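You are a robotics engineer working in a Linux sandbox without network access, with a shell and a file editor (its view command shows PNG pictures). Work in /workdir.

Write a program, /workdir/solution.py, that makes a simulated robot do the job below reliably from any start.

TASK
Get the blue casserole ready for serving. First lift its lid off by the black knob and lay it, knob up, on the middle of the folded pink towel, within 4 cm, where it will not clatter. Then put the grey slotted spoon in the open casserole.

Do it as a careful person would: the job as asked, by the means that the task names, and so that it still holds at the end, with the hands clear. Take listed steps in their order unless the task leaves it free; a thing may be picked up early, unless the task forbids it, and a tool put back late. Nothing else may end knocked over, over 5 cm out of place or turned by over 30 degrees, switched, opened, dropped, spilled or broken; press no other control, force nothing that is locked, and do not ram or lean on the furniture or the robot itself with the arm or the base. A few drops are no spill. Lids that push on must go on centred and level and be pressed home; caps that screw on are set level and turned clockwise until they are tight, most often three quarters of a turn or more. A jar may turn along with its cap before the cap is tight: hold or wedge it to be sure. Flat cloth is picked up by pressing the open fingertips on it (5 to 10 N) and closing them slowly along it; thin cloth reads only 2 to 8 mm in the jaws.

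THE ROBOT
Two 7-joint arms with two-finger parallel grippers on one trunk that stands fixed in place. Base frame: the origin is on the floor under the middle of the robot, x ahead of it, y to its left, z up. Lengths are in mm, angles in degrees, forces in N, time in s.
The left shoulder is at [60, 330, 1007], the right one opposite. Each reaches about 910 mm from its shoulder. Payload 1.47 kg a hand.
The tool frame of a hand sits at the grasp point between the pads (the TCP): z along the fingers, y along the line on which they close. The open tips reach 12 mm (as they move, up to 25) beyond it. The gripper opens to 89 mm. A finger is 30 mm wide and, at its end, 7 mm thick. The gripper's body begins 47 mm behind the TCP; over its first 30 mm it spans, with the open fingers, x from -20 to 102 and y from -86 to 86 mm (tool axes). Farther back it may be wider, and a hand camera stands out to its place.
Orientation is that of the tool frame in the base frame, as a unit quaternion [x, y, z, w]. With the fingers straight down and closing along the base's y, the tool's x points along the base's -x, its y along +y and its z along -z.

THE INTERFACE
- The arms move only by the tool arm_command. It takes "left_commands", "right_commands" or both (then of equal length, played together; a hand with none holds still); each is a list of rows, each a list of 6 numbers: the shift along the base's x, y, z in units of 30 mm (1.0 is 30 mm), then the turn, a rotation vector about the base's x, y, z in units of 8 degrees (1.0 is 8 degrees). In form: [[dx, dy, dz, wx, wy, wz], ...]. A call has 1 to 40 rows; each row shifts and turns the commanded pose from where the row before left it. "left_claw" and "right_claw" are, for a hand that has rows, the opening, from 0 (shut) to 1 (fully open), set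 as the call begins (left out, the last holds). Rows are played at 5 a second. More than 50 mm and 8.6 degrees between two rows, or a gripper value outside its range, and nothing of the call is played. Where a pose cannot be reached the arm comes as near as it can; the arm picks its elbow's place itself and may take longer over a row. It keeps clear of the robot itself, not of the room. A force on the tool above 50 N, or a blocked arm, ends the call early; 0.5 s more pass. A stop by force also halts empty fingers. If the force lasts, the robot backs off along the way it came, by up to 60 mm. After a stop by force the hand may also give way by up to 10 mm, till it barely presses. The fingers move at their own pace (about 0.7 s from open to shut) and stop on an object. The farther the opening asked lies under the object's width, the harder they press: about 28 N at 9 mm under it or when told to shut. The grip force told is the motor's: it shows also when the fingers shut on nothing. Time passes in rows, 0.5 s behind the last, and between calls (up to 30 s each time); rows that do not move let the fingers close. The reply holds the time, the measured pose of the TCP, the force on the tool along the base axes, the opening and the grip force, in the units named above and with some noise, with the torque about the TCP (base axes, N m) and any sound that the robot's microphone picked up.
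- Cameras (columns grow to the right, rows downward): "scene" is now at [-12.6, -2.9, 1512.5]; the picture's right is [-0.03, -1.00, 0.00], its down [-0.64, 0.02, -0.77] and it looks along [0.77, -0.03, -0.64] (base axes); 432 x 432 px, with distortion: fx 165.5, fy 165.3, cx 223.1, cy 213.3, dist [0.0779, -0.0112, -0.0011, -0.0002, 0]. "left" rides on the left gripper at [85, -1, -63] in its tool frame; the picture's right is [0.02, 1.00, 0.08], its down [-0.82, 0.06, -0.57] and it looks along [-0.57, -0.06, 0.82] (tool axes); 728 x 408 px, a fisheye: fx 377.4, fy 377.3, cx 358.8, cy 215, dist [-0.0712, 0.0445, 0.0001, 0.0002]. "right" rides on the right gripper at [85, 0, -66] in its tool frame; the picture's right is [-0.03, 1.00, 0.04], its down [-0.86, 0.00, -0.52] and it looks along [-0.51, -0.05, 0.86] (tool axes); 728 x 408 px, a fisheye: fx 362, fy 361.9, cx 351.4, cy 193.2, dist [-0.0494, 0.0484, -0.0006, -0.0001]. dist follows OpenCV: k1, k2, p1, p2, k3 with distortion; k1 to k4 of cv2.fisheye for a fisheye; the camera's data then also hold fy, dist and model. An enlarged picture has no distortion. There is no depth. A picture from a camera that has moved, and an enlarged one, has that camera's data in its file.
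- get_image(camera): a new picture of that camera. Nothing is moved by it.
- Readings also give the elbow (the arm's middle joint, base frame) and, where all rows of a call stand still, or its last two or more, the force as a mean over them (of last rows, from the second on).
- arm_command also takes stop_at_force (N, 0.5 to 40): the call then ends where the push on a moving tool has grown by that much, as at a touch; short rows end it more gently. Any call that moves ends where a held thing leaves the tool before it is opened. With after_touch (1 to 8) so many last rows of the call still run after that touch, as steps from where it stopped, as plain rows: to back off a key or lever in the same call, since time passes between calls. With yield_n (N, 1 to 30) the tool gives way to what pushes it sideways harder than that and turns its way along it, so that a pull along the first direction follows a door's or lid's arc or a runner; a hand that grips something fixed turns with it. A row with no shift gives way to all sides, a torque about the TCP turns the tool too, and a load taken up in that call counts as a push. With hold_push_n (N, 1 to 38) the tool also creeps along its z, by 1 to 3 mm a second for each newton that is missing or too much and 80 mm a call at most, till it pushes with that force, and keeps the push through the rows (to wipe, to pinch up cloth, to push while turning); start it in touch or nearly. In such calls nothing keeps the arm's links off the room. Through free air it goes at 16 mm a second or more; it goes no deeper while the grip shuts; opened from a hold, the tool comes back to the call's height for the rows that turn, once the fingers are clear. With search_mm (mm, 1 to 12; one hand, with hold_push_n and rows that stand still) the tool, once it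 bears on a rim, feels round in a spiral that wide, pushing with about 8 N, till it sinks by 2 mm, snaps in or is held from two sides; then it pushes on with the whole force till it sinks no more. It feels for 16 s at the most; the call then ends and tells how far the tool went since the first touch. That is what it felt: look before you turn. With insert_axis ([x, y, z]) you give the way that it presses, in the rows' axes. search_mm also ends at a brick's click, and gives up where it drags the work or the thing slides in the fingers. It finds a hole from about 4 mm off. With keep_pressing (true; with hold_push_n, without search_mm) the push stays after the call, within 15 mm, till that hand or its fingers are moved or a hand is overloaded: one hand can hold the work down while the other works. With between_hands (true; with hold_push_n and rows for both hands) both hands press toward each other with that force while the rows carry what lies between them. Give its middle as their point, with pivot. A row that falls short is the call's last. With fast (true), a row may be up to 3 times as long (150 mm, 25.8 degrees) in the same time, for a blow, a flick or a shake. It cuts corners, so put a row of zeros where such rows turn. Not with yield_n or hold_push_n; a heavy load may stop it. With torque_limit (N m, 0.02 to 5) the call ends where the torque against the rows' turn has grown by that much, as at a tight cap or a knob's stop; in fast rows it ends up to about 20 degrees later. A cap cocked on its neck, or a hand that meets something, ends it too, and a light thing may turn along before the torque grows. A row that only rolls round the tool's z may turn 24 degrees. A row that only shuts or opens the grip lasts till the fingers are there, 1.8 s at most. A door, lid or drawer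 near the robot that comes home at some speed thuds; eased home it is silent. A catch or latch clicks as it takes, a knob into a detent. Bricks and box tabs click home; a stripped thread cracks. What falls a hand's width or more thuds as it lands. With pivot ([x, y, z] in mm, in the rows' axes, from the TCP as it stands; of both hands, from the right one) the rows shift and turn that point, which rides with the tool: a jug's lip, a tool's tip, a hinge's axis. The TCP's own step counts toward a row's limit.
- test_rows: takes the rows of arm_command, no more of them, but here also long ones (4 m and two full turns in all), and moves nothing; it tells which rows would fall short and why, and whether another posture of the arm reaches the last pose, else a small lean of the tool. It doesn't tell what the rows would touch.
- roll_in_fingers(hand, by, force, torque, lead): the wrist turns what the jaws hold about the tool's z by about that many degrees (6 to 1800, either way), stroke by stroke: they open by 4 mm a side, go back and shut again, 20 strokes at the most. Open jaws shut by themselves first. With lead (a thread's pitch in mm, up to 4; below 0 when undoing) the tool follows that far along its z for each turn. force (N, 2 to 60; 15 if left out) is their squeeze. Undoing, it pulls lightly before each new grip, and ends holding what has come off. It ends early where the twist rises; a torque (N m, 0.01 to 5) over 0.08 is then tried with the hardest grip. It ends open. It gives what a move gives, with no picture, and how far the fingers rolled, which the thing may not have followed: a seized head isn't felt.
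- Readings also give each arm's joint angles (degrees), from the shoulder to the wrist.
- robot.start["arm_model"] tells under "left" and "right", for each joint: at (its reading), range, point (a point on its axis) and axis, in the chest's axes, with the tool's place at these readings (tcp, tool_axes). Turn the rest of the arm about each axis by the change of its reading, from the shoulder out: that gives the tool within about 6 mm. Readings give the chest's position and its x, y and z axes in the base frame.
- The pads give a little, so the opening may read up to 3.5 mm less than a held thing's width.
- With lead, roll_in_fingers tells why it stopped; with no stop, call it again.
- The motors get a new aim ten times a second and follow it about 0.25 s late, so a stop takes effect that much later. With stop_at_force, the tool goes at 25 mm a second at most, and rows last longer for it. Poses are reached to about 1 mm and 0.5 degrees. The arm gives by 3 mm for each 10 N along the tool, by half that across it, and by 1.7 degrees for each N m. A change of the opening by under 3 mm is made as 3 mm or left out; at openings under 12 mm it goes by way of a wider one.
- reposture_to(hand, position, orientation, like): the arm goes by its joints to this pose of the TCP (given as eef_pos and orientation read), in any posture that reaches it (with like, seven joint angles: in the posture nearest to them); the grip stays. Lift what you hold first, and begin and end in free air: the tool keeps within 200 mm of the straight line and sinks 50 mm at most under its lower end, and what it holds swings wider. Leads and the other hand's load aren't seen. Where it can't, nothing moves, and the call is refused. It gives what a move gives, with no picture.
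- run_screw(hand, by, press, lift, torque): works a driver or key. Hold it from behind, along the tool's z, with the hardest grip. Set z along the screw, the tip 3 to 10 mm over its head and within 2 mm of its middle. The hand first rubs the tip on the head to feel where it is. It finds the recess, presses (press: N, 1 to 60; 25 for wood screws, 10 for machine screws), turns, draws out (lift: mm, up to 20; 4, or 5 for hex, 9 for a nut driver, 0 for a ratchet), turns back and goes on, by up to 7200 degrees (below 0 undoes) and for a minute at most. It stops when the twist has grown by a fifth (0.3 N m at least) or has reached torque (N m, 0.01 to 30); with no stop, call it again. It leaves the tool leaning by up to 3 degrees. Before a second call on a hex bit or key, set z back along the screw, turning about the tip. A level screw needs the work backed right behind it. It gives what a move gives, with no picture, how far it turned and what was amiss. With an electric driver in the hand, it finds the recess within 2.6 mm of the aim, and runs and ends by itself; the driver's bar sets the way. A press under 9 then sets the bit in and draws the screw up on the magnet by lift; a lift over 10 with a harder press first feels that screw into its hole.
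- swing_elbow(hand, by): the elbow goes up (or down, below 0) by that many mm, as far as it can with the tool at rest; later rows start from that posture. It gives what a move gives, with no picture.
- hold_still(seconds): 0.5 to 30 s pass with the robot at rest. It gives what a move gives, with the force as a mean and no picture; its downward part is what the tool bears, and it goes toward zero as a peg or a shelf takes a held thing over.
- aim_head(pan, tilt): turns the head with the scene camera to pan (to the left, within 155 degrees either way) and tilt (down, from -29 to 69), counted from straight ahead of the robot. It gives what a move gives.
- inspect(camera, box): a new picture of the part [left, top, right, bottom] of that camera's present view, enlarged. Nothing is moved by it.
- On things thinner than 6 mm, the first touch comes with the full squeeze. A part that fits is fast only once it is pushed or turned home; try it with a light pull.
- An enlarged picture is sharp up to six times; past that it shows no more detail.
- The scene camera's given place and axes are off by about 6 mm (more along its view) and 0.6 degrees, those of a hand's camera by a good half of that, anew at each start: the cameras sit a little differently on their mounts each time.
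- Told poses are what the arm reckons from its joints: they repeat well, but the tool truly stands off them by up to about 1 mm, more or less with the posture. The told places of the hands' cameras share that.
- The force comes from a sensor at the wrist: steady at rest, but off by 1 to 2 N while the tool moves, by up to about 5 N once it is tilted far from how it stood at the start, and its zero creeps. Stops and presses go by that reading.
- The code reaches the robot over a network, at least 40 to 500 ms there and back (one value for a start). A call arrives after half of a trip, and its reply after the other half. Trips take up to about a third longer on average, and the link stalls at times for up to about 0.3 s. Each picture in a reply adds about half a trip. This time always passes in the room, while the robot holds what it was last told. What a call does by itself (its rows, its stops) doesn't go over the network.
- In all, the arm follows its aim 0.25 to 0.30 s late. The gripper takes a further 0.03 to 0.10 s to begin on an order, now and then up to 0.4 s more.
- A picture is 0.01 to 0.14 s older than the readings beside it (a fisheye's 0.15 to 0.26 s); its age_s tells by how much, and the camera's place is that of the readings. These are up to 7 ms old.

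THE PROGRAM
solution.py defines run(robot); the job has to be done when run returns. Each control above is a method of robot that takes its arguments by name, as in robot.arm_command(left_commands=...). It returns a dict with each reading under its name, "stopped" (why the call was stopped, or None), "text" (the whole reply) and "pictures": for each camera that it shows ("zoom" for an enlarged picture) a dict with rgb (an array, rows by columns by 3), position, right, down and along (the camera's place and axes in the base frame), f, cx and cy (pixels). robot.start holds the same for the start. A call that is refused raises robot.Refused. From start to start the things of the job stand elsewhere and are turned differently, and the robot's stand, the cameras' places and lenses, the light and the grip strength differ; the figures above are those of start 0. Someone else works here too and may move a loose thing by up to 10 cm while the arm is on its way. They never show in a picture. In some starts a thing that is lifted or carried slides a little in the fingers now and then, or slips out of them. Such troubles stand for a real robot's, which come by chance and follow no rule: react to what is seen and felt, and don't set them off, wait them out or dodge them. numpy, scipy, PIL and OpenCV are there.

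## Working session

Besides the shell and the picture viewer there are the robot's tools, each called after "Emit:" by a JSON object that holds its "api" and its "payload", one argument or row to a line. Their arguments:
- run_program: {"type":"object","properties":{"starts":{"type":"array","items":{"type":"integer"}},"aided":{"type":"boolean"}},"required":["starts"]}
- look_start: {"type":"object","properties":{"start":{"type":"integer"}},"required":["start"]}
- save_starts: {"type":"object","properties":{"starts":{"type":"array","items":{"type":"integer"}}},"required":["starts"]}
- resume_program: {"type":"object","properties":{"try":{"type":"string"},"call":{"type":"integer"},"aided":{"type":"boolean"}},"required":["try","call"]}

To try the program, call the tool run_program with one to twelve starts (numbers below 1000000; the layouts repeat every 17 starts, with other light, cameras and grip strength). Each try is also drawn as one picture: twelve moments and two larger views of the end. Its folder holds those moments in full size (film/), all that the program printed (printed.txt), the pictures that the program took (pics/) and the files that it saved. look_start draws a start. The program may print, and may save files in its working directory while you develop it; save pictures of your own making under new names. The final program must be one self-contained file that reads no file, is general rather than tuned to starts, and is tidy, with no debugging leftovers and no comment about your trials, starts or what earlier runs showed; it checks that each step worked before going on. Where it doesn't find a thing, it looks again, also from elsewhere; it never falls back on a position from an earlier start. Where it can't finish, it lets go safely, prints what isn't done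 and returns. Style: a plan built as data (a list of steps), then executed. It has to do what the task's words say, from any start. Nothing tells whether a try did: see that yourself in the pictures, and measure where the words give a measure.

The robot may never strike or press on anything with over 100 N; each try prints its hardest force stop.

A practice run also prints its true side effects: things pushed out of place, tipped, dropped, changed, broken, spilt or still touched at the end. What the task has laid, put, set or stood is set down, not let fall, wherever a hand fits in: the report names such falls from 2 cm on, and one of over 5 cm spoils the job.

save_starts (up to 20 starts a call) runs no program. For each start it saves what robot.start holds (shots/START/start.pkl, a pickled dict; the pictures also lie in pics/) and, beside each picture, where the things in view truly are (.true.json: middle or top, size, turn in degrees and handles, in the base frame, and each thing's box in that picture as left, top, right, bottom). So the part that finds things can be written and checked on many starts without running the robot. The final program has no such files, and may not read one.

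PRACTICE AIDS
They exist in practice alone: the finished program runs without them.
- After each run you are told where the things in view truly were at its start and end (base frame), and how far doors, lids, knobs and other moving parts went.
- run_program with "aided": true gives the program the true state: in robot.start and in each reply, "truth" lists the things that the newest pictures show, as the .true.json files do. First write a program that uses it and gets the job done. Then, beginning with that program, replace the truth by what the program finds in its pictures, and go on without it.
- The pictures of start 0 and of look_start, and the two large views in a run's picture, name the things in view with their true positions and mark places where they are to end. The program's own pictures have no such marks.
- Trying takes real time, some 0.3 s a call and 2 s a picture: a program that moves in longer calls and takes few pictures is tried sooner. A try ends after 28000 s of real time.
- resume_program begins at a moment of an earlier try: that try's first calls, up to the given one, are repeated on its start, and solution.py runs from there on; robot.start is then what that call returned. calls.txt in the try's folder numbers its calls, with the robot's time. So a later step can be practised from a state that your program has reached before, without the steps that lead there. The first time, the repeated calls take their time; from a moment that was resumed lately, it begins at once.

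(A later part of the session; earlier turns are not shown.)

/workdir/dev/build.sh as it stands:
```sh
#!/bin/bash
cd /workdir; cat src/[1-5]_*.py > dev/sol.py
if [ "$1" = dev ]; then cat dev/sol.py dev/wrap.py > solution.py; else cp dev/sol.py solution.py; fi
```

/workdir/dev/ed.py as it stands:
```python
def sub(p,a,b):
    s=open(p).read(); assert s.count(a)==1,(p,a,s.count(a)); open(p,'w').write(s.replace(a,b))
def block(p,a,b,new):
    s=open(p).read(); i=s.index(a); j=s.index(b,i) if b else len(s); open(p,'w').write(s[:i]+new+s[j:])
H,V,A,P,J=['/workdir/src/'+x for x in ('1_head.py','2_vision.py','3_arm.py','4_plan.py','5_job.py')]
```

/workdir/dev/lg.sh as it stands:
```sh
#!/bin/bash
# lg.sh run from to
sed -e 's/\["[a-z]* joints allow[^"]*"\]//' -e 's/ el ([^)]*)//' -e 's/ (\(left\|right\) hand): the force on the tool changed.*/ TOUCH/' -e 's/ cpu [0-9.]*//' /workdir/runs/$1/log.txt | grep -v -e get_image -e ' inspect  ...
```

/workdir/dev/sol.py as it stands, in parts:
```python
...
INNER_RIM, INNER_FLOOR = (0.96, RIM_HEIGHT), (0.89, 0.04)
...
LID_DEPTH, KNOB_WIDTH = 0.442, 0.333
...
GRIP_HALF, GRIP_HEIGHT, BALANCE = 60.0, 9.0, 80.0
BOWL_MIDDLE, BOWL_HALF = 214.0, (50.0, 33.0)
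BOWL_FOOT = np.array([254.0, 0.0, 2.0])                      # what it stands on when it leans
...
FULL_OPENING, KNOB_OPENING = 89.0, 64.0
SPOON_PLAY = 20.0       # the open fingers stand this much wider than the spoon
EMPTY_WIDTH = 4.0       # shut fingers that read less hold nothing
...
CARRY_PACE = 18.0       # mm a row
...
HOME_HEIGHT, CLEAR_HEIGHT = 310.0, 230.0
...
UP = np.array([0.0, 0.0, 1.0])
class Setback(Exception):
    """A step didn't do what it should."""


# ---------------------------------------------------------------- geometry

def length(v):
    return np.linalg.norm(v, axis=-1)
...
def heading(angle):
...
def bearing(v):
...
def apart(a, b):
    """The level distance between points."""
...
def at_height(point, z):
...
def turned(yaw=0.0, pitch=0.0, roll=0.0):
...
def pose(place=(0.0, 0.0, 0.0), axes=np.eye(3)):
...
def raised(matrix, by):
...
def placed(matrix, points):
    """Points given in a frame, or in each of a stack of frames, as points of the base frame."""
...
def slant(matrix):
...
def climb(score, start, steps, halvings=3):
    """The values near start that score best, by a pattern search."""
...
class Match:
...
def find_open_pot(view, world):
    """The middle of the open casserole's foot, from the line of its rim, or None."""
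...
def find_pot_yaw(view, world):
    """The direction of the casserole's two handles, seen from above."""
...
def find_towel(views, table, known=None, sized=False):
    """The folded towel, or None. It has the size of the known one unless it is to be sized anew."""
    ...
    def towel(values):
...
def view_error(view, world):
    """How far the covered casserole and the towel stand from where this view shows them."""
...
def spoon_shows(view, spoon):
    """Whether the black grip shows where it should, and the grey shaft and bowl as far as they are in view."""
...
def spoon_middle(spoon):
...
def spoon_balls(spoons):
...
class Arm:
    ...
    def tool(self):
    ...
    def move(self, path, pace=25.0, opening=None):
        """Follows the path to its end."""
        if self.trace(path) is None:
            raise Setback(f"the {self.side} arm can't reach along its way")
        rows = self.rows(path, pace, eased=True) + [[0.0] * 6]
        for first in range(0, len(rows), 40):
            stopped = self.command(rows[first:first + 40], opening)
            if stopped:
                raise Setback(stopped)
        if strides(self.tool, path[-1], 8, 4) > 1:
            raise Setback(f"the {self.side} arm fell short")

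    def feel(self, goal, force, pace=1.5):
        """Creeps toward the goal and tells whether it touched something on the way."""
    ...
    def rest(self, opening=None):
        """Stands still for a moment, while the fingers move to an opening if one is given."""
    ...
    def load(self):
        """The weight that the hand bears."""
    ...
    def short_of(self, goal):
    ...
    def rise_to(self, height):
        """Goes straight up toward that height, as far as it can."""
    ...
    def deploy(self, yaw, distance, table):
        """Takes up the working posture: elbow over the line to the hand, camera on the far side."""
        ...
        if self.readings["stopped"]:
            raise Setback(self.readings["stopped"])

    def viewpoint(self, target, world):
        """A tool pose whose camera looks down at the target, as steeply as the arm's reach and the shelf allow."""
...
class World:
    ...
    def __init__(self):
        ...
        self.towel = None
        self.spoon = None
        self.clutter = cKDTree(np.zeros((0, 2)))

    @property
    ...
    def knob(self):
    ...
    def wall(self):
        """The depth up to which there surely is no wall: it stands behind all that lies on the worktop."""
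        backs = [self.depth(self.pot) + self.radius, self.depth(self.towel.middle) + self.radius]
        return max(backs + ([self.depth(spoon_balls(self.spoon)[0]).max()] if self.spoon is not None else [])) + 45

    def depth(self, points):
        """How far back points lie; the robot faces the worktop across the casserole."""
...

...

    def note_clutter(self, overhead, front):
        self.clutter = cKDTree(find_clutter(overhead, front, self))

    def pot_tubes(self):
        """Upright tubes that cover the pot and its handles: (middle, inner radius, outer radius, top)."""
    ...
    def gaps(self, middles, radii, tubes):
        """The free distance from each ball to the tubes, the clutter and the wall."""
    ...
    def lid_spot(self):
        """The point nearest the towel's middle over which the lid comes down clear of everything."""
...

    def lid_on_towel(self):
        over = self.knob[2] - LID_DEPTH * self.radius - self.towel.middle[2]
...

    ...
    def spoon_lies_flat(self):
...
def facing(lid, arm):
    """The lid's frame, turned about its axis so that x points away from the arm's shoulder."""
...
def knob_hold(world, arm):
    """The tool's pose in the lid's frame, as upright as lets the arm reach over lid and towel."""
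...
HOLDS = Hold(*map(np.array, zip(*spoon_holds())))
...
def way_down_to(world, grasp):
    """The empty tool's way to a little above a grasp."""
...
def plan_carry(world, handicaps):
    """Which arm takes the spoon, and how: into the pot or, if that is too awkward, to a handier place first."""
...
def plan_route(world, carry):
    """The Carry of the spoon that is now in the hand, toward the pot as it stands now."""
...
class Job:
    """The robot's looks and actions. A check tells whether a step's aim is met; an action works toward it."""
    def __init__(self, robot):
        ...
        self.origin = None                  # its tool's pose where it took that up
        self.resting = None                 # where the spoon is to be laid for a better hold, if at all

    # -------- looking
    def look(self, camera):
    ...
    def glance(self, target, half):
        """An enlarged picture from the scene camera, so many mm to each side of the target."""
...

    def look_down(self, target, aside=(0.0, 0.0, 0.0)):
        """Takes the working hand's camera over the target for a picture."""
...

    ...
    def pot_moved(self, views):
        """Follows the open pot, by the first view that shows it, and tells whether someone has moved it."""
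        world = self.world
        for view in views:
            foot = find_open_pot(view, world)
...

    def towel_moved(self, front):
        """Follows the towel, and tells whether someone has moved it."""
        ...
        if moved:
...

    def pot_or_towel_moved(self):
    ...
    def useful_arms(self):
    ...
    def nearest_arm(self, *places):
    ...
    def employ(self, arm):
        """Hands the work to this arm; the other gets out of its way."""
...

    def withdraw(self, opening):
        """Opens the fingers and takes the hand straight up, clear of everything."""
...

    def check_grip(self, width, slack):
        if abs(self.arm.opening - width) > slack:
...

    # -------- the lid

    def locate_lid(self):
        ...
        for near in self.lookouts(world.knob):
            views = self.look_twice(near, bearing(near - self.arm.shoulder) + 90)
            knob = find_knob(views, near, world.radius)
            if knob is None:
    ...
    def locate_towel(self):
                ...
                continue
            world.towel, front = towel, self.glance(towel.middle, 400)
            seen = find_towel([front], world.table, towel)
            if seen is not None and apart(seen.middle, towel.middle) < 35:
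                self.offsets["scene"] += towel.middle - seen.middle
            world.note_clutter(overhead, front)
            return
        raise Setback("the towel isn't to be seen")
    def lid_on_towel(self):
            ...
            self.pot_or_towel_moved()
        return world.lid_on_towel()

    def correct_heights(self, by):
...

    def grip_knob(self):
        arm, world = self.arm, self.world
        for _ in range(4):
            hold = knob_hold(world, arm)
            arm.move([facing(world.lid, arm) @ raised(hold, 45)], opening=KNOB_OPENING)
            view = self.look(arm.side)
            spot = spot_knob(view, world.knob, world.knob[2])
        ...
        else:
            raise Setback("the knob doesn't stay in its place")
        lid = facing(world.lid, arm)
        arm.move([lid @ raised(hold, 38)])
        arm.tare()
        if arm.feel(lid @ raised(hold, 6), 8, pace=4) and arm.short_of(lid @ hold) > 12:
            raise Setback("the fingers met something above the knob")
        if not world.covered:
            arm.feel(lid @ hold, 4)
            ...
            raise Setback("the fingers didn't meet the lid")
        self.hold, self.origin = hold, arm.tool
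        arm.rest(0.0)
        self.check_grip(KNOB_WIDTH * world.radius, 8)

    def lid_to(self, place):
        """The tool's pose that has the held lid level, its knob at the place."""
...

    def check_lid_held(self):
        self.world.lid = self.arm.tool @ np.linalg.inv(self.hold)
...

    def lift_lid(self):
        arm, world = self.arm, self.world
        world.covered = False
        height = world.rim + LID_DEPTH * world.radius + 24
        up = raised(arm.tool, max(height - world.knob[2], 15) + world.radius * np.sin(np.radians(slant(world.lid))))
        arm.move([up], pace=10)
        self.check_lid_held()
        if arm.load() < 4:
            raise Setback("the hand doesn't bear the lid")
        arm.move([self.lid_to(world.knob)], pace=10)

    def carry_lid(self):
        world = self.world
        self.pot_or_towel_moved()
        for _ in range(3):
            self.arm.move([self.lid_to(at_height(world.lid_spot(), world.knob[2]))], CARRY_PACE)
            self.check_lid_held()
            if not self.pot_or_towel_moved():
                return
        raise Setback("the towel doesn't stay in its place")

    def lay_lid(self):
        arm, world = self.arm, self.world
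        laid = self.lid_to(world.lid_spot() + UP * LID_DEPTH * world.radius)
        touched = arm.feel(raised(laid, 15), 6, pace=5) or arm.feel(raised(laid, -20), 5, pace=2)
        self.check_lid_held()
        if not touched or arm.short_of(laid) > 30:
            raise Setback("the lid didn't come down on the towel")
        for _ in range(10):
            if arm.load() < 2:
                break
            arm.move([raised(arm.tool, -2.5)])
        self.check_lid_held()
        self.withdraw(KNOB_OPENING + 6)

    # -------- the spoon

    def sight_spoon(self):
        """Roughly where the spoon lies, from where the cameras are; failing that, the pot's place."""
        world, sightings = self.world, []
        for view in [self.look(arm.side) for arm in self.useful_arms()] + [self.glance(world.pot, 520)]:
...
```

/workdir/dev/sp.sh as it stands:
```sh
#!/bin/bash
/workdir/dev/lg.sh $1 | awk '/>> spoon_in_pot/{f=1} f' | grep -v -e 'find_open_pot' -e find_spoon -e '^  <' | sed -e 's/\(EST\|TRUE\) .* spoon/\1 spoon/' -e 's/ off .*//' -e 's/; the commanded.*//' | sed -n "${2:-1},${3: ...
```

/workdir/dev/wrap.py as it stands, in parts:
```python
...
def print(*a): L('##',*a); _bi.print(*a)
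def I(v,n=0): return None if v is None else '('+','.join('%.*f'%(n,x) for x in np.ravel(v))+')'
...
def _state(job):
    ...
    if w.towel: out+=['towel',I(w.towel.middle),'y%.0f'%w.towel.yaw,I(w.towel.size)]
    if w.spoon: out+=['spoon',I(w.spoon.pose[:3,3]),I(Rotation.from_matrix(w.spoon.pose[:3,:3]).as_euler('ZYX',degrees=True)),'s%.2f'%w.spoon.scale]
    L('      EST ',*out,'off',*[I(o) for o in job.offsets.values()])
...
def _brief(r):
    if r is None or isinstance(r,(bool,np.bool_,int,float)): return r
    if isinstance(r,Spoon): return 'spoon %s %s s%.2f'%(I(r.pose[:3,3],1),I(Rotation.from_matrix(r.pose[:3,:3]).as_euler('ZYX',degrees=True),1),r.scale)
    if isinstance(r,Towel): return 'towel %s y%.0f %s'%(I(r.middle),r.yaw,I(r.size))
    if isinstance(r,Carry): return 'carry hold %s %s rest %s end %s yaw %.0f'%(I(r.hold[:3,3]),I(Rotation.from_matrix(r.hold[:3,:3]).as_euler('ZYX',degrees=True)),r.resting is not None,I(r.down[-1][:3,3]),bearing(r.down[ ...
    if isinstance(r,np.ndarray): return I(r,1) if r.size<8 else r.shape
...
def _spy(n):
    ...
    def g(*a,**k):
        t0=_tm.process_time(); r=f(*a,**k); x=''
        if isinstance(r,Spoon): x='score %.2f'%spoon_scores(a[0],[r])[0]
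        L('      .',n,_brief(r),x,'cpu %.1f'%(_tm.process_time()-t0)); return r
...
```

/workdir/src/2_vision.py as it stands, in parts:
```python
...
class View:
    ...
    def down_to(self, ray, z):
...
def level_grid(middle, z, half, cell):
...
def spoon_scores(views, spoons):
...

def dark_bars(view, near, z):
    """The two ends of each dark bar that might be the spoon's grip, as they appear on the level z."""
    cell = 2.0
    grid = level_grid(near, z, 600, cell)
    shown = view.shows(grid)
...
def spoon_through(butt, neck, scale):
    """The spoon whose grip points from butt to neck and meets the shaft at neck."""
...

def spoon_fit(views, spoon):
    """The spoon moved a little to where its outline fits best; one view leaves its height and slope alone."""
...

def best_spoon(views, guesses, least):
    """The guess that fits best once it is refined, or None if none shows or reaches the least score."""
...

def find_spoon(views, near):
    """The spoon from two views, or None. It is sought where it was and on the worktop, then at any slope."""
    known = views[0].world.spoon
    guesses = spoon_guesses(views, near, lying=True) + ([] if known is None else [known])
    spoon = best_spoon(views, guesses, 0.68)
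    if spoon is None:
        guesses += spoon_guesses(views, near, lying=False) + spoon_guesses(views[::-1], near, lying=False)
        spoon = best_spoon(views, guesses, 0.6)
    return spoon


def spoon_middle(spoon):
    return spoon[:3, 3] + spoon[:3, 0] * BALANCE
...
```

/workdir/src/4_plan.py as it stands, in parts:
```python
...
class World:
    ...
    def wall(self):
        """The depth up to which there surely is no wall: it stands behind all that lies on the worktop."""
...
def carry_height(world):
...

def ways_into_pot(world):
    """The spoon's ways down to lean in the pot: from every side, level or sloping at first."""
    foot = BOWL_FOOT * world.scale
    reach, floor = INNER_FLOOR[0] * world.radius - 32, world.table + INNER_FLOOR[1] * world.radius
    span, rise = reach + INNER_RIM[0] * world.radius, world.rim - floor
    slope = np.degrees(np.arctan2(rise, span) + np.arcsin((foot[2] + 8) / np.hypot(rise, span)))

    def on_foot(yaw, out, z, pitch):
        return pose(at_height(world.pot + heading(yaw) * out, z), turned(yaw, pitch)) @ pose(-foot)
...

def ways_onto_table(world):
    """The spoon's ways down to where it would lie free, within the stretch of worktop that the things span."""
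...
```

```bash
cd /workdir/dev && python - <<'E'
from ed import *
block(V,'def spoon_fit','def best_spoon','''def leaning_spoon(world, yaw, gap=0.0, lift=0.0, sloped=1.0):
    """The spoon with its grip on the rim and its bowl on the bottom toward yaw, gap short of the wall.
    On its way there, the bowl is higher by lift and the spoon has only that share of its slope."""
    foot = BOWL_FOOT * world.scale
    reach, floor = INNER_FLOOR[0] * world.radius - 26 - gap, world.table + INNER_FLOOR[1] * world.radius
    span, rise = reach + INNER_RIM[0] * world.radius, world.rim - floor
    slope = np.degrees(np.arctan2(rise, span) + np.arcsin((foot[2] + 8) / np.hypot(rise, span)))
    return pose(at_height(world.pot + heading(yaw) * reach, floor + lift), turned(yaw, sloped * slope)) @ pose(-foot)


def spoon_fit(views, spoon):
    """The spoon moved a little to where its outline fits best; one view leaves its height and slope alone."""
    bowl = np.array([BOWL_MIDDLE, 0, 0])

    def varied(values):
        return spoon @ pose(values[:3], turned(*values[3:5])) @ pose(bowl, turned(*values[5:])) @ pose(-bowl)
    steps = [4, 2, 4, 1, 3, 1, 3] if len(views) > 1 else [4, 2, 0, 1, 0, 1, 0]
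    return varied(climb(lambda values: spoon_scores(views, [varied(values)])[0], np.zeros(7), steps))


def likeliest(views, groups):
    """The best pose of the spoon from each of the four best groups."""
    bests = [group[np.argmax(spoon_scores(views, group))] for group in groups if len(group)]
    return sorted(bests, key=lambda spoon: -spoon_scores(views, [spoon])[0])[:4]


def spoons_on_bars(view, bars, heights):
    """For each bar, either way round: the spoons whose grips appear as it, with their ends at these heights."""
    low = view.world.table + GRIP_HEIGHT
    for butt, neck in bars + [bar[::-1] for bar in bars]:
        ends = [(view.down_to(butt - view.place, low + a), view.down_to(neck - view.place, low + b)) for a, b in heights]
        yield [spoon_through(a, b, view.world.scale) for a, b in ends if 70 < length(a - b) < 150]


def lying_guesses(views, near):
    nudges = np.array([pose([x, y, 0], turned(yaw)) for x, y, yaw in product((-8, 0, 8, 16), (-3, 0, 3), range(-4, 5))])
    return likeliest(views, [spoons[0] @ nudges for view in views
                             for spoons in spoons_on_bars(view, dark_bars(view, near, 0), [(0, 0)]) if spoons])


def propped_guesses(views):
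    """Poses of the spoon in the pot, on it or against it."""
    world = views[0].world
    heights = [(z + rise, z) for z in range(0, 150, 6) for rise in range(-72, 97, 8) if z + rise >= 0 and z - 1.5 * rise > -25]
    groups = [[pose(heading(yaw + 90) * aside) @ leaning_spoon(world, yaw, gap)
               for yaw in range(sector, sector + 30, 3) for gap in (-8, 6, 20) for aside in range(-12, 13, 6)]
              for sector in range(0, 360, 30)]
    for view in views:
        bars = [bar for height in (0, 110) for bar in dark_bars(view, world.pot, height) if apart(bar[0], world.pot) < 420]
        groups += spoons_on_bars(view, bars, heights)
    return likeliest(views, groups)


''')
block(V,'def find_spoon','def spoon_middle','''def find_spoon(views, near):
    """The spoon from two views, or None. It is sought where it was and on the worktop, then about the pot."""
    known = views[0].world.spoon
    guesses = lying_guesses(views, near) + ([] if known is None else [known])
    spoon = best_spoon(views, guesses, 0.7)
    return best_spoon(views, guesses + propped_guesses(views), 0.58) if spoon is None else spoon


''')
sub(V,'''def dark_bars(view, near, z):
    """The two ends of each dark bar that might be the spoon's grip, as they appear on the level z."""
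    cell = 2.0
    grid = level_grid(near, z, 600, cell)''','''def dark_bars(view, near, height):
    """The two ends of each dark bar that might be the spoon's grip, if it is that high over the worktop."""
    cell = 2.0
    grid = level_grid(near, view.world.table + GRIP_HEIGHT + height, 600, cell)''')
block(P,'def ways_into_pot','def ways_onto_table','''def ways_into_pot(world):
    """The spoon's ways down to lean in the pot: from every side, level or sloping at first."""
    lift = carry_height(world) - world.table - INNER_FLOOR[1] * world.radius
    return np.array([[leaning_spoon(world, yaw, 10, lift, sloped), leaning_spoon(world, yaw, 2, 20), leaning_spoon(world, yaw)]
                     for yaw in range(0, 360, 10) for sloped in (0, 0.5, 1)])


''')
E
./build.sh; python t11.py 008_start{0,1,2,3,5,6,8,14} | awk '!/None/ || !/start14|-[234][0-9][0-9]\.\] TRUE/'
```

```text
008_start0 44 near [620. 249.] TRUE ([711.0, 287.0, 867.0], -164.0, 0) | [ 1.6 -0.6  7.3] [-164.3    1.5] 0.85 0.5s
008_start0 65 near [654.  54.] TRUE ([697.0, 103.0, 980.0], -118.0, 29) | [ 3.  -1.3  5.8] [-117.8   28.1] 0.83 1.9s
008_start0 70 near [ 683. -339.] TRUE ([697.0, 103.0, 980.0], -118.0, 29) | [ 2.4 -7.   2.3] [-116.9   28.5] 0.62 1.8s
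008_start1 46 near [555. 167.] TRUE ([476.0, 211.0, 862.0], 18.0, 0) | [ 2.9 -0.7 -1.3] [18.2 -0.4] 0.84 0.6s
008_start1 67 near [570. -12.] TRUE ([510.0, 89.0, 981.0], -30.0, 29) | [ 0.4 -2.  -4.7] [-29.7  27.9] 0.81 2.0s
008_start1 72 near [ 695. -308.] TRUE ([510.0, 89.0, 981.0], -30.0, 29) | [-2.  -5.9 -1.7] [-28.7  30.9] 0.73 1.8s
008_start2 45 near [608. 216.] TRUE ([690.0, 267.0, 871.0], 172.0, 0) | [-3.2 -0.5  4.7] [172.1   0.8] 0.84 0.7s
008_start2 54 near [609. 215.] TRUE ([783.0, 253.0, 871.0], 172.0, 0) | [-4.5 -0.8  2.4] [171.9   0.8] 0.85 0.5s
008_start2 69 near [568.  67.] TRUE ([561.0, 215.0, 871.0], -75.0, 17) | [-2.7 -4.1  4.1] [-75.3   0.7] 0.86 0.5s
008_start2 90 near [699.  26.] TRUE ([661.0, 105.0, 988.0], -19.0, 33) | [-2.  -2.6 -1.7] [-18.8  27.6] 0.77 2.0s
008_start3 52 near [746. 258.] TRUE ([643.0, 315.0, 865.0], -19.0, 0) | [-4.7 -5.4  3.6] [-18.9   1.1] 0.82 0.6s
008_start3 73 near [586.  60.] TRUE ([518.0, 116.0, 984.0], -28.0, 33) | [-6.2 -2.8 -4.2] [-28.   27.8] 0.75 2.3s
008_start3 78 near [ 647. -291.] TRUE ([518.0, 116.0, 984.0], -28.0, 33) | [ 2.9 -1.  -2.9] [-27.6  29.3] 0.66 1.4s
008_start5 46 near [789. 109.] TRUE ([832.0, 137.0, 866.0], 152.0, 0) | [-1.5  3.8  8.8] [152.1   0. ] 0.89 0.7s
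008_start5 61 near [790. 108.] TRUE ([856.0, 122.0, 866.0], 154.0, 0) | [-2.   3.6  1.8] [153.3   0. ] 0.88 0.7s
008_start5 82 near [663. -30.] TRUE ([608.0, -22.0, 866.0], 60.0, 0) | [ 2.4  5.6 12.6] [59.2  1.1] 0.87 0.8s
008_start5 103 near [653. -31.] TRUE ([598.0, -28.0, 866.0], 59.0, 0) | [ 1.7  5.5 11.6] [59.2  1.1] 0.87 0.6s
008_start5 121 near [643. -37.] TRUE ([545.0, -13.0, 866.0], 39.0, 0) | [3.7 5.6 5.5] [38.2 -0.8] 0.85 0.7s
008_start5 136 near [609. -40.] TRUE ([542.0, -13.0, 866.0], 39.0, 0) | [3.1 5.2 6.4] [38.5  0.4] 0.88 0.7s
008_start5 151 near [621. -42.] TRUE ([514.0, -33.0, 866.0], 39.0, 0) | [ 8.3 -2.  -2.2] [41.2 -2.6] 0.73 0.7s
008_start5 166 near [579. -68.] TRUE ([472.0, -33.0, 864.0], 33.0, 3) | [ 3.8  5.6 -5.1] [33.  -2.2] 0.78 0.6s
008_start5 170 near [498. -19.] TRUE ([472.0, -33.0, 864.0], 33.0, 3) | [ 3.4  4.2 -5.5] [33.4 -2.6] 0.82 0.6s
008_start5 191 near [ 724. -171.] TRUE ([667.0, -79.0, 986.0], -20.0, 31) | [ 1.5  1.9 -3.4] [-20.2  27.5] 0.78 2.1s
008_start5 196 near [ 620. -415.] TRUE ([667.0, -79.0, 986.0], -20.0, 31) | [ 3.6 -2.1 -0.2] [-20.1  28.2] 0.72 1.9s
008_start6 46 near [732. 178.] TRUE ([656.0, 201.0, 873.0], 6.0, 0) | [5.7 4.2 9.9] [5.7 0.8] 0.87 0.6s
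008_start6 67 near [677. -22.] TRUE ([649.0, 35.0, 992.0], -31.0, 29) | [ 4.5  1.7 -0.8] [-31.8  27.9] 0.79 2.1s
008_start6 72 near [ 743. -314.] TRUE ([649.0, 35.0, 992.0], -31.0, 29) | [ 4.5 -3.9 -2.8] [-31.4  29.4] 0.74 2.3s
008_start8 46 near [724. 293.] TRUE ([806.0, 350.0, 870.0], -172.0, 0) | [ 1.1 -0.5  2.2] [-171.6    1.5] 0.88 0.6s
```

```bash
cd /workdir && grep -h 'left the tool' runs/008_start{2,5}/log.txt | cut -c1-330 | head -8; grep -h '##' runs/008_start14/log.txt | cut -c1-250 | head -3; dev/sp.sh 008_start5 | grep -v '^      [ET.]' | sed -n 1,32p | cut -c1-170
```

```text
    65 t131.2 l n29  (574.4,180.1,1034.8) q (68,59,-79,63,14,105,99) el (202,110,1149) F (-0.2,-0.5,0.4) T (0.01,-0.04,-0.04) w 0.0 stopped in row 29 (left hand): the held thing left the tool; the commanded pose is now the measured one ["left joints allow a turn about the tool's z of: [300.0, -90.0]"]
    57 t104.5 l n26  (829.5,138.7,1021.5) q (3,43,15,63,0,39,-18) el (296,304,1186) F (0.2,-0.4,0.1) T (-0.01,0.05,0.02) w 0.0 stopped in row 9 (left hand): the held thing left the tool; the commanded pose is now the measured one ["left joints allow a turn about the tool's z of: [170.0, -210.0]"]
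    117 t224.0 l n14  (598.4,-17.3,936.1) q (9,41,26,70,6,74,84) el (281,273,1198) F (-0.2,0.1,-0.3) T (-0.04,-0.06,0.04) w 0.0 stopped in row 10 (left hand): the held thing left the tool; the commanded pose is now the measured one ["left joints allow a turn about the tool's z of: [280.0, -100.0]"]
    132 t254.0 l n22  (529.7,-24.4,958.6) q (27,29,36,96,-69,84,123) el (208,222,1242) F (0.5,-0.3,0.4) T (0.04,0.18,0.03) w 0.0 stopped in row 6 (left hand): the held thing left the tool; the commanded pose is now the measured one ["left joints allow a turn about the tool's z of: [300.0, -50.0]"]
    147 t284.0 l n22  (537.0,-20.3,1031.1) q (22,22,39,95,-67,83,112) el (185,243,1263) F (0.4,-0.1,0.9) T (-0.03,0.21,0.00) w 0.0 stopped in row 10 (left hand): the held thing left the tool; the commanded pose is now the measured one ["left joints allow a turn about the tool's z of: [290.0, -60.0]"]
    162 t312.8 l n21  (500.9,-47.3,1029.6) q (26,25,42,92,-67,91,116) el (189,228,1255) F (0.2,-0.4,0.2) T (0.06,0.13,0.02) w 0.0 stopped in row 10 (left hand): the held thing left the tool; the commanded pose is now the measured one ["left joints allow a turn about the tool's z of: [290.0, -60.0]"]
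## Setback while trying to put the spoon in the casserole: the spoon isn't to be seen
## Setback while trying to put the spoon in the casserole: stopped in row 8 (left hand): the force on the tool passed its limit at 59 N (the readings are from after the stop); the commanded pose is now the measured one
## Setback while trying to put the spoon in the casserole: stopped in row 8 (left hand): the force on the tool passed its limit at 69 N (the readings are from after the stop); the commanded pose is now the measured one
>> spoon_in_pot
    44 t78.9 r n5  (598.6,-291.7,1167.8) q (9,-12,-4,110,-1,49,1) F (0.2,0.0,-0.1) T (-0.02,0.00,0.01) w 88.9  
    45 t82.7 l n15  (715.2,144.0,1167.7) q (8,18,11,75,-8,55,8) F (0.2,-0.5,0.1) T (0.04,0.05,0.04) w 88.9  
    47 t85.4 l n7  (732.1,224.2,1167.6) q (0,17,10,76,-1,54,-3) F (0.1,-0.5,0.5) T (0.04,0.07,0.04) w 88.9  
>> grip_spoon
    50 t91.2 l n15  (828.4,141.3,933.4) q (2,46,15,72,0,27,-19) F (0.1,-0.3,0.2) T (-0.03,0.04,0.02) w 46.3  
    52 t93.2 l n4  (831.1,138.6,926.4) q (2,48,15,71,0,27,-19) F (0.0,-0.3,0.4) T (-0.02,0.04,0.01) w 46.3  
    53 t95.8 l n9 6 (829.8,139.2,893.8) q (2,50,16,73,1,22,-21) F (0.2,-0.5,0.4) T (0.02,0.07,0.04) w 46.3  
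    54 t98.5 l n14 4 (829.8,139.1,886.0) q (2,50,16,73,0,21,-21) F (0.5,-0.3,1.1) T (-0.03,0.05,0.03) w 46.3 stopped in row 10 TOUCH
    55 t99.7 l n2  (829.7,139.0,888.4) q (2,50,16,74,0,22,-21) F (0.4,-0.5,0.3) T (0.02,0.09,0.02) w 46.3  
    56 t101.9 l n5  (829.7,139.1,888.5) q (2,50,16,74,0,22,-21) F (0.3,-0.3,0.3) T (0.01,0.04,0.01) w 24.7  
>> carry_spoon
    57 t104.5 l n26  (829.5,138.7,1021.5) q (3,43,15,63,0,39,-18) F (0.2,-0.4,0.1) T (-0.01,0.05,0.02) w 0.0 stopped in row 9 (left hand): the held thing left the tool
## Setback while trying to put the spoon in the casserole: the spoon has left the fingers
>> let_go
    58 t106.7 l n5  (829.4,138.8,1021.7) q (3,43,15,63,0,39,-18) F (0.2,-0.4,0.4) T (0.00,0.07,0.02) w 22.1  
    59 t108.9 l n7  (829.5,138.9,1087.2) q (4,44,15,50,-0,50,-17) F (0.5,-0.5,0.1) T (0.01,0.07,0.02) w 22.1  
>> spoon_in_pot
    60 t111.5 l n9  (718.6,143.3,1168.4) q (10,19,8,73,-6,56,7) F (0.3,-0.4,0.2) T (0.02,0.08,0.01) w 88.9  
    62 t114.1 l n7  (735.8,222.5,1168.0) q (3,18,8,74,-1,54,-3) F (0.4,-0.4,0.3) T (0.01,0.09,0.02) w 88.9  
>> grip_spoon
    65 t119.7 l n16  (868.8,117.9,931.6) q (5,55,14,61,2,21,-19) F (0.2,-0.3,0.5) T (0.00,0.10,0.02) w 46.0  
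    67 t121.7 l n4  (871.6,115.9,925.0) q (5,57,16,59,2,22,-21) F (0.3,-0.2,0.5) T (-0.02,0.09,0.01) w 46.0  
    68 t124.1 l n8 6 (873.6,116.1,892.7) q (5,60,15,59,1,19,-21) F (0.2,-0.3,0.4) T (-0.02,0.08,0.01) w 46.0  
    69 t127.0 l n14 4 (873.5,116.4,885.8) q (5,60,16,60,1,17,-21) F (0.2,-0.3,1.3) T (-0.03,0.08,0.03) w 46.0 stopped in row 11 TOUCH
    70 t128.2 l n2  (873.4,116.4,887.1) q (5,60,16,60,2,17,-21) F (0.3,-0.2,0.3) T (-0.04,0.07,0.00) w 46.0  
    71 t130.4 l n5  (873.5,116.2,887.5) q (5,60,16,60,1,17,-22) F (0.2,-0.4,0.3) T (-0.02,0.08,0.03) w 26.0  
>> carry_spoon
    72 t137.1 l n29  (599.5,-36.1,1031.6) q (-4,54,51,52,6,88,-90) F (-0.4,0.0,-0.9) T (-0.17,-0.03,0.07) w 26.0  
    75 t141.7 l n14  (599.6,-37.4,907.2) q (-7,57,49,67,5,73,-97) F (0.0,0.2,-0.8) T (-0.19,0.01,0.05) w 26.0  
>> set_spoon_down
    77 t146.1 l n26 3 (599.9,-36.9,887.1) q (-7,58,49,69,5,71,-99) F (-0.6,0.0,0.5) T (-0.03,-0.11,0.09) w 26.0 stopped in row 17 TOUCH
```

```bash
cd /workdir/dev && python - <<'E'
from ed import *
sub(H,'''    """A step didn't do what it should."""
''','''    """A step didn't do what it should."""


class Knock(Setback):
    """An arm ran into something."""
''')
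sub(A,'''                raise Setback(stopped)
''','''                raise Setback(stopped) if "left the tool" in stopped else Knock(stopped)
''')
sub(A,'raise Setback(self.readings["stopped"])','raise Knock(self.readings["stopped"])')
sub(J,'''        self.resting = None                 # where the spoon is to be laid for a better hold, if at all
''','''        self.fallen = False                 # whether that slipped out and has yet to be set down properly
        self.carry = None                   # the plan for the spoon
        self.misses = []                    # the hand's balls wherever it failed to take the spoon
        self.knocks = 0
''')
block(J,'    def look_down(','    def towel_moved','''    def look_down(self, target, aside=0.0):
        """Takes the working hand's camera over the target for a picture."""
        self.arm.move([self.arm.viewpoint(target, self.world) @ pose([0, aside, 0])], opening=FULL_OPENING)
        return self.look(self.arm.side)

    def look_twice(self, target):
        return [self.look_down(target, aside) for aside in (40, -40)]

    def lookouts(self, likely):
        """Places to look at: the likely one, then others about the pot, each with the nearer arm at work."""
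        yield likely
        frame = pose(at_height(self.world.pot, likely[2]), turned(bearing(self.world.pot)))
        others = placed(frame, np.array(list(product((0, -170), (-270, 0, 270), [0]))))
        for place in sorted(others, key=lambda place: apart(place, likely)):
            self.employ(self.nearest_arm(place))
            yield place

    def pot_moved(self, views):
        """Follows the open pot, by the first view that shows it, and tells whether it has been moved."""
        world = self.world
        for view in views:
            foot = find_open_pot(view, world)
            if foot is not None:
                moved = apart(foot, world.pot) > 6 + 0.03 * length(foot - view.place)
                if moved:
                    world.pot = foot
                    world.pot_yaw = find_pot_yaw(view, world)
                return moved
        return False

''')
sub(J,'tells whether someone has moved it."""\n        world = self.world\n        towel','tells whether it has been moved."""\n        world = self.world\n        towel')
sub(J,'views = self.look_twice(near, bearing(near - self.arm.shoulder) + 90)\n            knob','views = self.look_twice(near)\n            knob')
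sub(J,'''            seen = find_towel([front], world.table, towel)
            if seen is not None and apart(seen.middle, towel.middle) < 35:
                self.offsets["scene"] += towel.middle - seen.middle
            world.note_clutter(overhead, front)
''','''            self.offsets["scene"] += view_error(front, world)
            world.note_clutter(overhead, self.glance(towel.middle, 400))
''')
sub(J,'world.towel, front = towel, self.glance(towel.middle, 400)','world.towel, front = towel, self.glance((world.pot + towel.middle) / 2, 400)')
sub(J,'        return world.lid_on_towel()\n','        return world.lid_on_towel() and not self.fallen\n')
sub(J,'''    def grip_knob(self):
        arm, world = self.arm, self.world
''','''    def reach_for_knob(self):
        self.employ(self.nearest_arm(self.world.knob, self.world.towel.middle))
        arm, world, self.fallen = self.arm, self.world, False
''')
sub(J,'''            hold = knob_hold(world, arm)
            arm.move([facing(world.lid, arm) @ raised(hold, 45)], opening=KNOB_OPENING)
''','''            arm.move([facing(world.lid, arm) @ raised(knob_hold(world, arm), 45)], opening=KNOB_OPENING)
''')
sub(J,'''                break
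        else:
            raise Setback("the knob doesn't stay in its place")
        lid = facing(world.lid, arm)
''','''                return
        raise Setback("the knob doesn't stay in its place")

    def grip_knob(self):
        arm, world = self.arm, self.world
        lid, hold = facing(world.lid, arm), knob_hold(world, arm)
''')
block(J,'    def check_grip(','    # -------- the lid','''    def take(self, hold, width, slack):
        self.hold, self.origin = hold, self.arm.tool
        self.arm.rest(0.0)
        if abs(self.arm.opening - width) > slack:
            raise Setback(f"the fingers stand {self.arm.opening:.0f} mm apart instead of {width:.0f}")

    @contextmanager
    def holding(self, thing):
        """Keeps track of the lid or the spoon through moves of the hand, and checks that it is still held."""
        try:
            yield
        finally:
            setattr(self.world, thing, self.arm.tool @ np.linalg.inv(self.hold))
            if self.arm.opening < EMPTY_WIDTH:
                self.fallen = True
                raise Setback(f"the {thing} has slipped out of the fingers")

''')
sub(J,'''        self.hold, self.origin = hold, arm.tool
        arm.rest(0.0)
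        self.check_grip(KNOB_WIDTH * world.radius, 8)
''','''        self.take(hold, KNOB_WIDTH * world.radius, 8)
''')
block(J,'    def check_lid_held(',None,'''    def lift_lid(self):
        arm, world = self.arm, self.world
        world.covered = False
        dip = world.radius * np.sin(np.radians(slant(world.lid)))
        with self.holding("lid"):
            arm.move([raised(arm.tool, max(world.lid_height() - world.knob[2], 15) + dip)], pace=10)
            if arm.load() < 4:
                raise Setback("the hand doesn't bear the lid")
        with self.holding("lid"):
            arm.move([self.lid_to(world.knob)], pace=10)

    def carry_lid(self):
        world = self.world
        self.pot_or_towel_moved()
        for _ in range(3):
            height = max(world.knob[2], world.lid_height())
            with self.holding("lid"):
                self.arm.move([self.lid_to(at_height(place, height)) for place in (world.knob, world.lid_spot())], CARRY_PACE)
            if not self.pot_or_towel_moved():
                return
        raise Setback("the towel doesn't stay in its place")

    def lay_lid(self):
        arm, world = self.arm, self.world
        laid = self.lid_to(world.lid_spot() + UP * LID_DEPTH * world.radius)
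        with self.holding("lid"):
            touched = arm.feel(raised(laid, 15), 6, pace=5) or arm.feel(raised(laid, -20), 5, pace=2)
            if not touched or arm.short_of(laid) > 30:
                raise Setback("the lid didn't come down on the towel")
            for _ in range(10):
                if arm.load() < 2:
                    break
                arm.move([raised(arm.tool, -2.5)])
        self.withdraw()

    # -------- the spoon

    def sight_spoon(self):
        """Roughly where the spoon lies, from where the cameras are; failing that, the pot's free side."""
        world = self.world
        for view in [self.look(arm.side) for arm in self.useful_arms()] + [self.glance(world.pot, 520)]:
            spoon = best_spoon([view], lying_guesses([view], world.pot), 0.6)
            if spoon is not None:
                return spoon_middle(spoon)
        beside = placed(pose(world.pot, turned(bearing(world.pot))), np.array([[-90, -250, 0], [-90, 250, 0]]))
        return max(beside, key=lambda place: apart(place, world.towel.middle))

    def spoon_from_above(self, near):
        """Looks down at a place. Returns the spoon, or None, and the views."""
        views = self.look_twice(near)
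        self.pot_moved(views)
        return find_spoon(views, near), views

    def locate_spoon(self):
        world = self.world
        likely = self.sight_spoon() if world.spoon is None else spoon_middle(world.spoon)
        if world.spoon is None:
            self.employ(self.nearest_arm(likely))
        for near in self.lookouts(likely):
            spoon, views = self.spoon_from_above(near)
            if spoon is not None and apart(spoon_middle(spoon), near) > 110:
                self.employ(self.nearest_arm(spoon_middle(spoon)))
                spoon, views = self.spoon_from_above(spoon_middle(spoon))
            if spoon is not None:
                world.note_spoon(spoon)
                return views
        raise Setback("the spoon isn't to be seen")

    def spoon_in_pot(self):
        world = self.world
        views = self.locate_spoon()
        if world.spoon_in_pot() and not self.fallen:
            return True
        world.note_clutter(views[1], self.glance(spoon_middle(world.spoon), 450))
        if world.spoon_lies_flat():
            flat = pose(at_height(world.spoon[:3, 3], world.table + GRIP_HEIGHT), turned(bearing(world.spoon[:3, 0])))
            self.offsets[self.arm.side] += (flat - world.spoon)[:3, 3]
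            world.spoon = flat
        return False

    def choose_hold(self):
        self.fallen = False
        balls = placed(self.world.spoon, HOLDS.balls)
        doubts = sum(4 * np.exp(-(length(balls - miss).max(axis=1) / 45) ** 2) for miss in self.misses)
        self.carry = plan_carry(self.world, {arm: doubts + 3 * (arm is not self.arm) for arm in self.useful_arms()})
        if self.carry is None:
            raise Setback("there is no safe hold on the spoon")
        self.misses.append(balls[self.carry.hold])
        self.employ(self.carry.arm)

    def reach_for_spoon(self):
        arm, world, hold = self.arm, self.world, self.carry.hold
        high, low = way_down_to(world, world.spoon @ HOLDS.tool[hold])
        arm.move([high], CARRY_PACE, opening=HOLDS.width[hold] + SPOON_PLAY)
        if arm.feel(low, 6, pace=5):
            raise Setback("the hand met something beside the spoon")
        view = self.look(arm.side)
        spoon = spoon_fit([view], world.spoon)
        if not spoon_shows(view, spoon):
            raise Setback("the spoon isn't under the hand")
        world.spoon = spoon

    def grip_spoon(self):
        arm, world, hold = self.arm, self.world, self.carry.hold
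        grasp = world.spoon @ HOLDS.tool[hold]
        arm.move([raised(grasp, 38)])
        if arm.feel(raised(grasp, 8), 6, pace=4):
            raise Setback("the fingers met something above the spoon")
        if not world.spoon_lies_flat():
            arm.feel(raised(grasp, -6), 4)
        elif arm.feel(raised(grasp, -12), 4):
            arm.move([raised(arm.tool, 2.5)])
        self.take(HOLDS.tool[hold], HOLDS.width[hold], 5)
        self.misses.pop()

    def move_spoon(self, way, pace):
        with self.holding("spoon"):
            self.arm.move([spoon @ self.hold for spoon in way], pace)

    def carry_spoon(self):
        for _ in range(3):
            self.carry = plan_route(self.world, self.carry)
            if self.carry is None:
                raise Setback("there is no safe way for the spoon")
            self.move_spoon(self.carry.across, CARRY_PACE)
            if not self.pot_moved([self.look(self.arm.side), self.glance(self.world.pot, 300)]):
                return
        raise Setback("the casserole doesn't stay in its place")

    def set_spoon_down(self):
        *above, laid = self.carry.down
        self.move_spoon(above, 12)
        with self.holding("spoon"):
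            touched = self.arm.feel(raised(laid, -14) @ self.hold, 3)
        if not touched and self.pot_moved([self.glance(self.world.pot, 300)]):
            raise Setback("the spoon didn't come to rest")
        self.withdraw()


Step = namedtuple("Step", "aim check actions attempts")

LAY_LID = [Job.reach_for_knob, Job.grip_knob, Job.lift_lid, Job.carry_lid, Job.lay_lid]
PUT_SPOON = [Job.choose_hold, Job.reach_for_spoon, Job.grip_spoon, Job.carry_spoon, Job.set_spoon_down]

PLAN = [
    Step("find the casserole and the towel", Job.things_sighted, [Job.look_elsewhere], 3),
    Step("bring the arms into their working posture", Job.arms_deployed, [Job.deploy_arms], 2),
    Step("lay the lid on the middle of the towel", Job.lid_on_towel, LAY_LID, 8),
    Step("put the spoon in the casserole", Job.spoon_in_pot, PUT_SPOON, 12),
    Step("see that the lid is still on the towel", Job.lid_on_towel, LAY_LID, 3),
    Step("take the hands clear", Job.hands_clear, [Job.go_home], 2),
]


def achieve(step, job):
    """Repeats the step's actions until its check passes, and tells whether it did."""
    troubles = (Setback, job.robot.Refused)
    for attempt in range(step.attempts + 1):
        try:
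            if step.check(job):
                return True
            for action in step.actions if attempt < step.attempts else []:
                action(job)
        except troubles as trouble:
            print(f"Setback while trying to {step.aim}: {trouble}")
            job.knocks += isinstance(trouble, Knock)
            try:
                job.let_go()
            except troubles as second:
                print(f"Setback while letting go: {second}")
            if job.knocks > 1:
                break
    return False


def run(robot):
    job = Job(robot)
    for done, step in enumerate(PLAN):
        if not achieve(step, job):
            print("Not done: " + "; ".join(step.aim for step in PLAN[done:]))
            return
    print("Done: the lid lies on the towel and the spoon is in the casserole.")
''')
block(J,'    def withdraw(','    def take(','''    def withdraw(self):
        """Opens the fingers from a hold and takes the hand straight up, clear of everything."""
        if self.hold is not None:
            self.arm.rest(min(1.2 * self.arm.opening + SPOON_PLAY, FULL_OPENING))
            self.hold = None
        self.arm.rise_to(self.world.table + CLEAR_HEIGHT)

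    def put_back(self):
        """Sets what the hand holds down where it came from."""
        arm = self.arm
        if apart(arm.tool[:3, 3], self.origin[:3, 3]) > 15:
            arm.rise_to(self.world.table + CLEAR_HEIGHT + 40)
            arm.move([raised(self.origin, max(self.world.rim + 70 - self.origin[2, 3], 30))], CARRY_PACE)
        arm.feel(raised(self.origin, -3), 6, pace=4)

    def let_go(self):
        """After a setback, leaves the hand empty and clear of everything."""
        if self.arm is not None:
            if self.hold is not None and self.arm.opening > EMPTY_WIDTH:
                try:
                    self.put_back()
                except Setback:
                    self.arm.feel(raised(self.arm.tool, self.world.table - self.arm.tool[2, 3]), 5, pace=4)
            self.withdraw()

''')
sub(P,'''    def lid_on_towel(self):''','''    def lid_height(self):
        """How high the knob has to be for the lid to pass over what lies between it and the towel."""
        spot = self.lid_spot()
        way = np.linspace(at_height(self.knob, spot[2]), spot, 8)
        free = self.gaps(way, self.radius, self.pot_tubes()).min() > 3
        return (spot[2] if free else self.rim) + LID_DEPTH * self.radius + 24

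    def lid_on_towel(self):''')
block(P,'''        backs = [self.depth(self.pot)''','    def depth(','''        return max(self.depth(np.array([self.pot, self.towel.middle])).max() + self.radius, self.spoon_depth) + 45

''')
sub(P,'        self.spoon = None\n','        self.spoon = None\n        self.spoon_depth = 0.0      # the farthest back that it has been seen to reach\n')
sub(P,'''    def note_clutter(''','''    def note_spoon(self, spoon):
        self.spoon, self.spoon_depth = spoon, max(self.spoon_depth, self.depth(spoon_balls(spoon)[0]).max())

    def note_clutter(''')
s=open('wrap.py').read()
s=s.replace("if w.spoon: out","if w.spoon is not None: out").replace("w.spoon.pose","w.spoon").replace(",'s%.2f'%w.spoon.scale","")
s=s.replace("""isinstance(r,Spoon): return 'spoon %s %s s%.2f'%(I(r.pose[:3,3],1),I(Rotation.from_matrix(r.pose[:3,:3]).as_euler('ZYX',degrees=True),1),r.scale)""","""isinstance(r,np.ndarray) and r.shape==(4,4): return 'spoon %s %s'%(I(r[:3,3],1),I(Rotation.from_matrix(r[:3,:3]).as_euler('ZYX',degrees=True),1))""")
s=s.replace("'carry hold %s %s rest %s end %s yaw %.0f'%(I(r.hold[:3,3]),I(Rotation.from_matrix(r.hold[:3,:3]).as_euler('ZYX',degrees=True)),r.resting is not None,","'carry %s cost %.0f room %.0f hold %s %s rest %s end %s yaw %.0f'%(r.arm.side,r.cost,r.room,I(HOLDS.tool[r.hold,:3,3]),I(np.degrees(np.arcsin(HOLDS.tool[r.hold,[0,2],[2,1]]))),slant(r.down[-1])<5,")
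s=s.replace("if isinstance(r,Spoon): x=","if n in('find_spoon','best_spoon') and r is not None: x=")
open('wrap.py','w').write(s)
E
./build.sh dev; python -m pyflakes sol.py 2>&1 | head; python mc.py 0 5 8 14
```

```text
python3.13: No module named pyflakesTraceback (most recent call last):
  File "/workdir/dev/mc.py", line 1, in <module>
    from rv import *
  File "/workdir/dev/rv.py", line 3, in <module>
    import sol, geo, numpy as np, cv2
  File "/workdir/dev/sol.py", line 1096, in <module>
    class Job:
    ...<386 lines>...
            self.withdraw()
  File "/workdir/dev/sol.py", line 1255, in Job
    @contextmanager
     ^^^^^^^^^^^^^^
NameError: name 'contextmanager' is not defined
```

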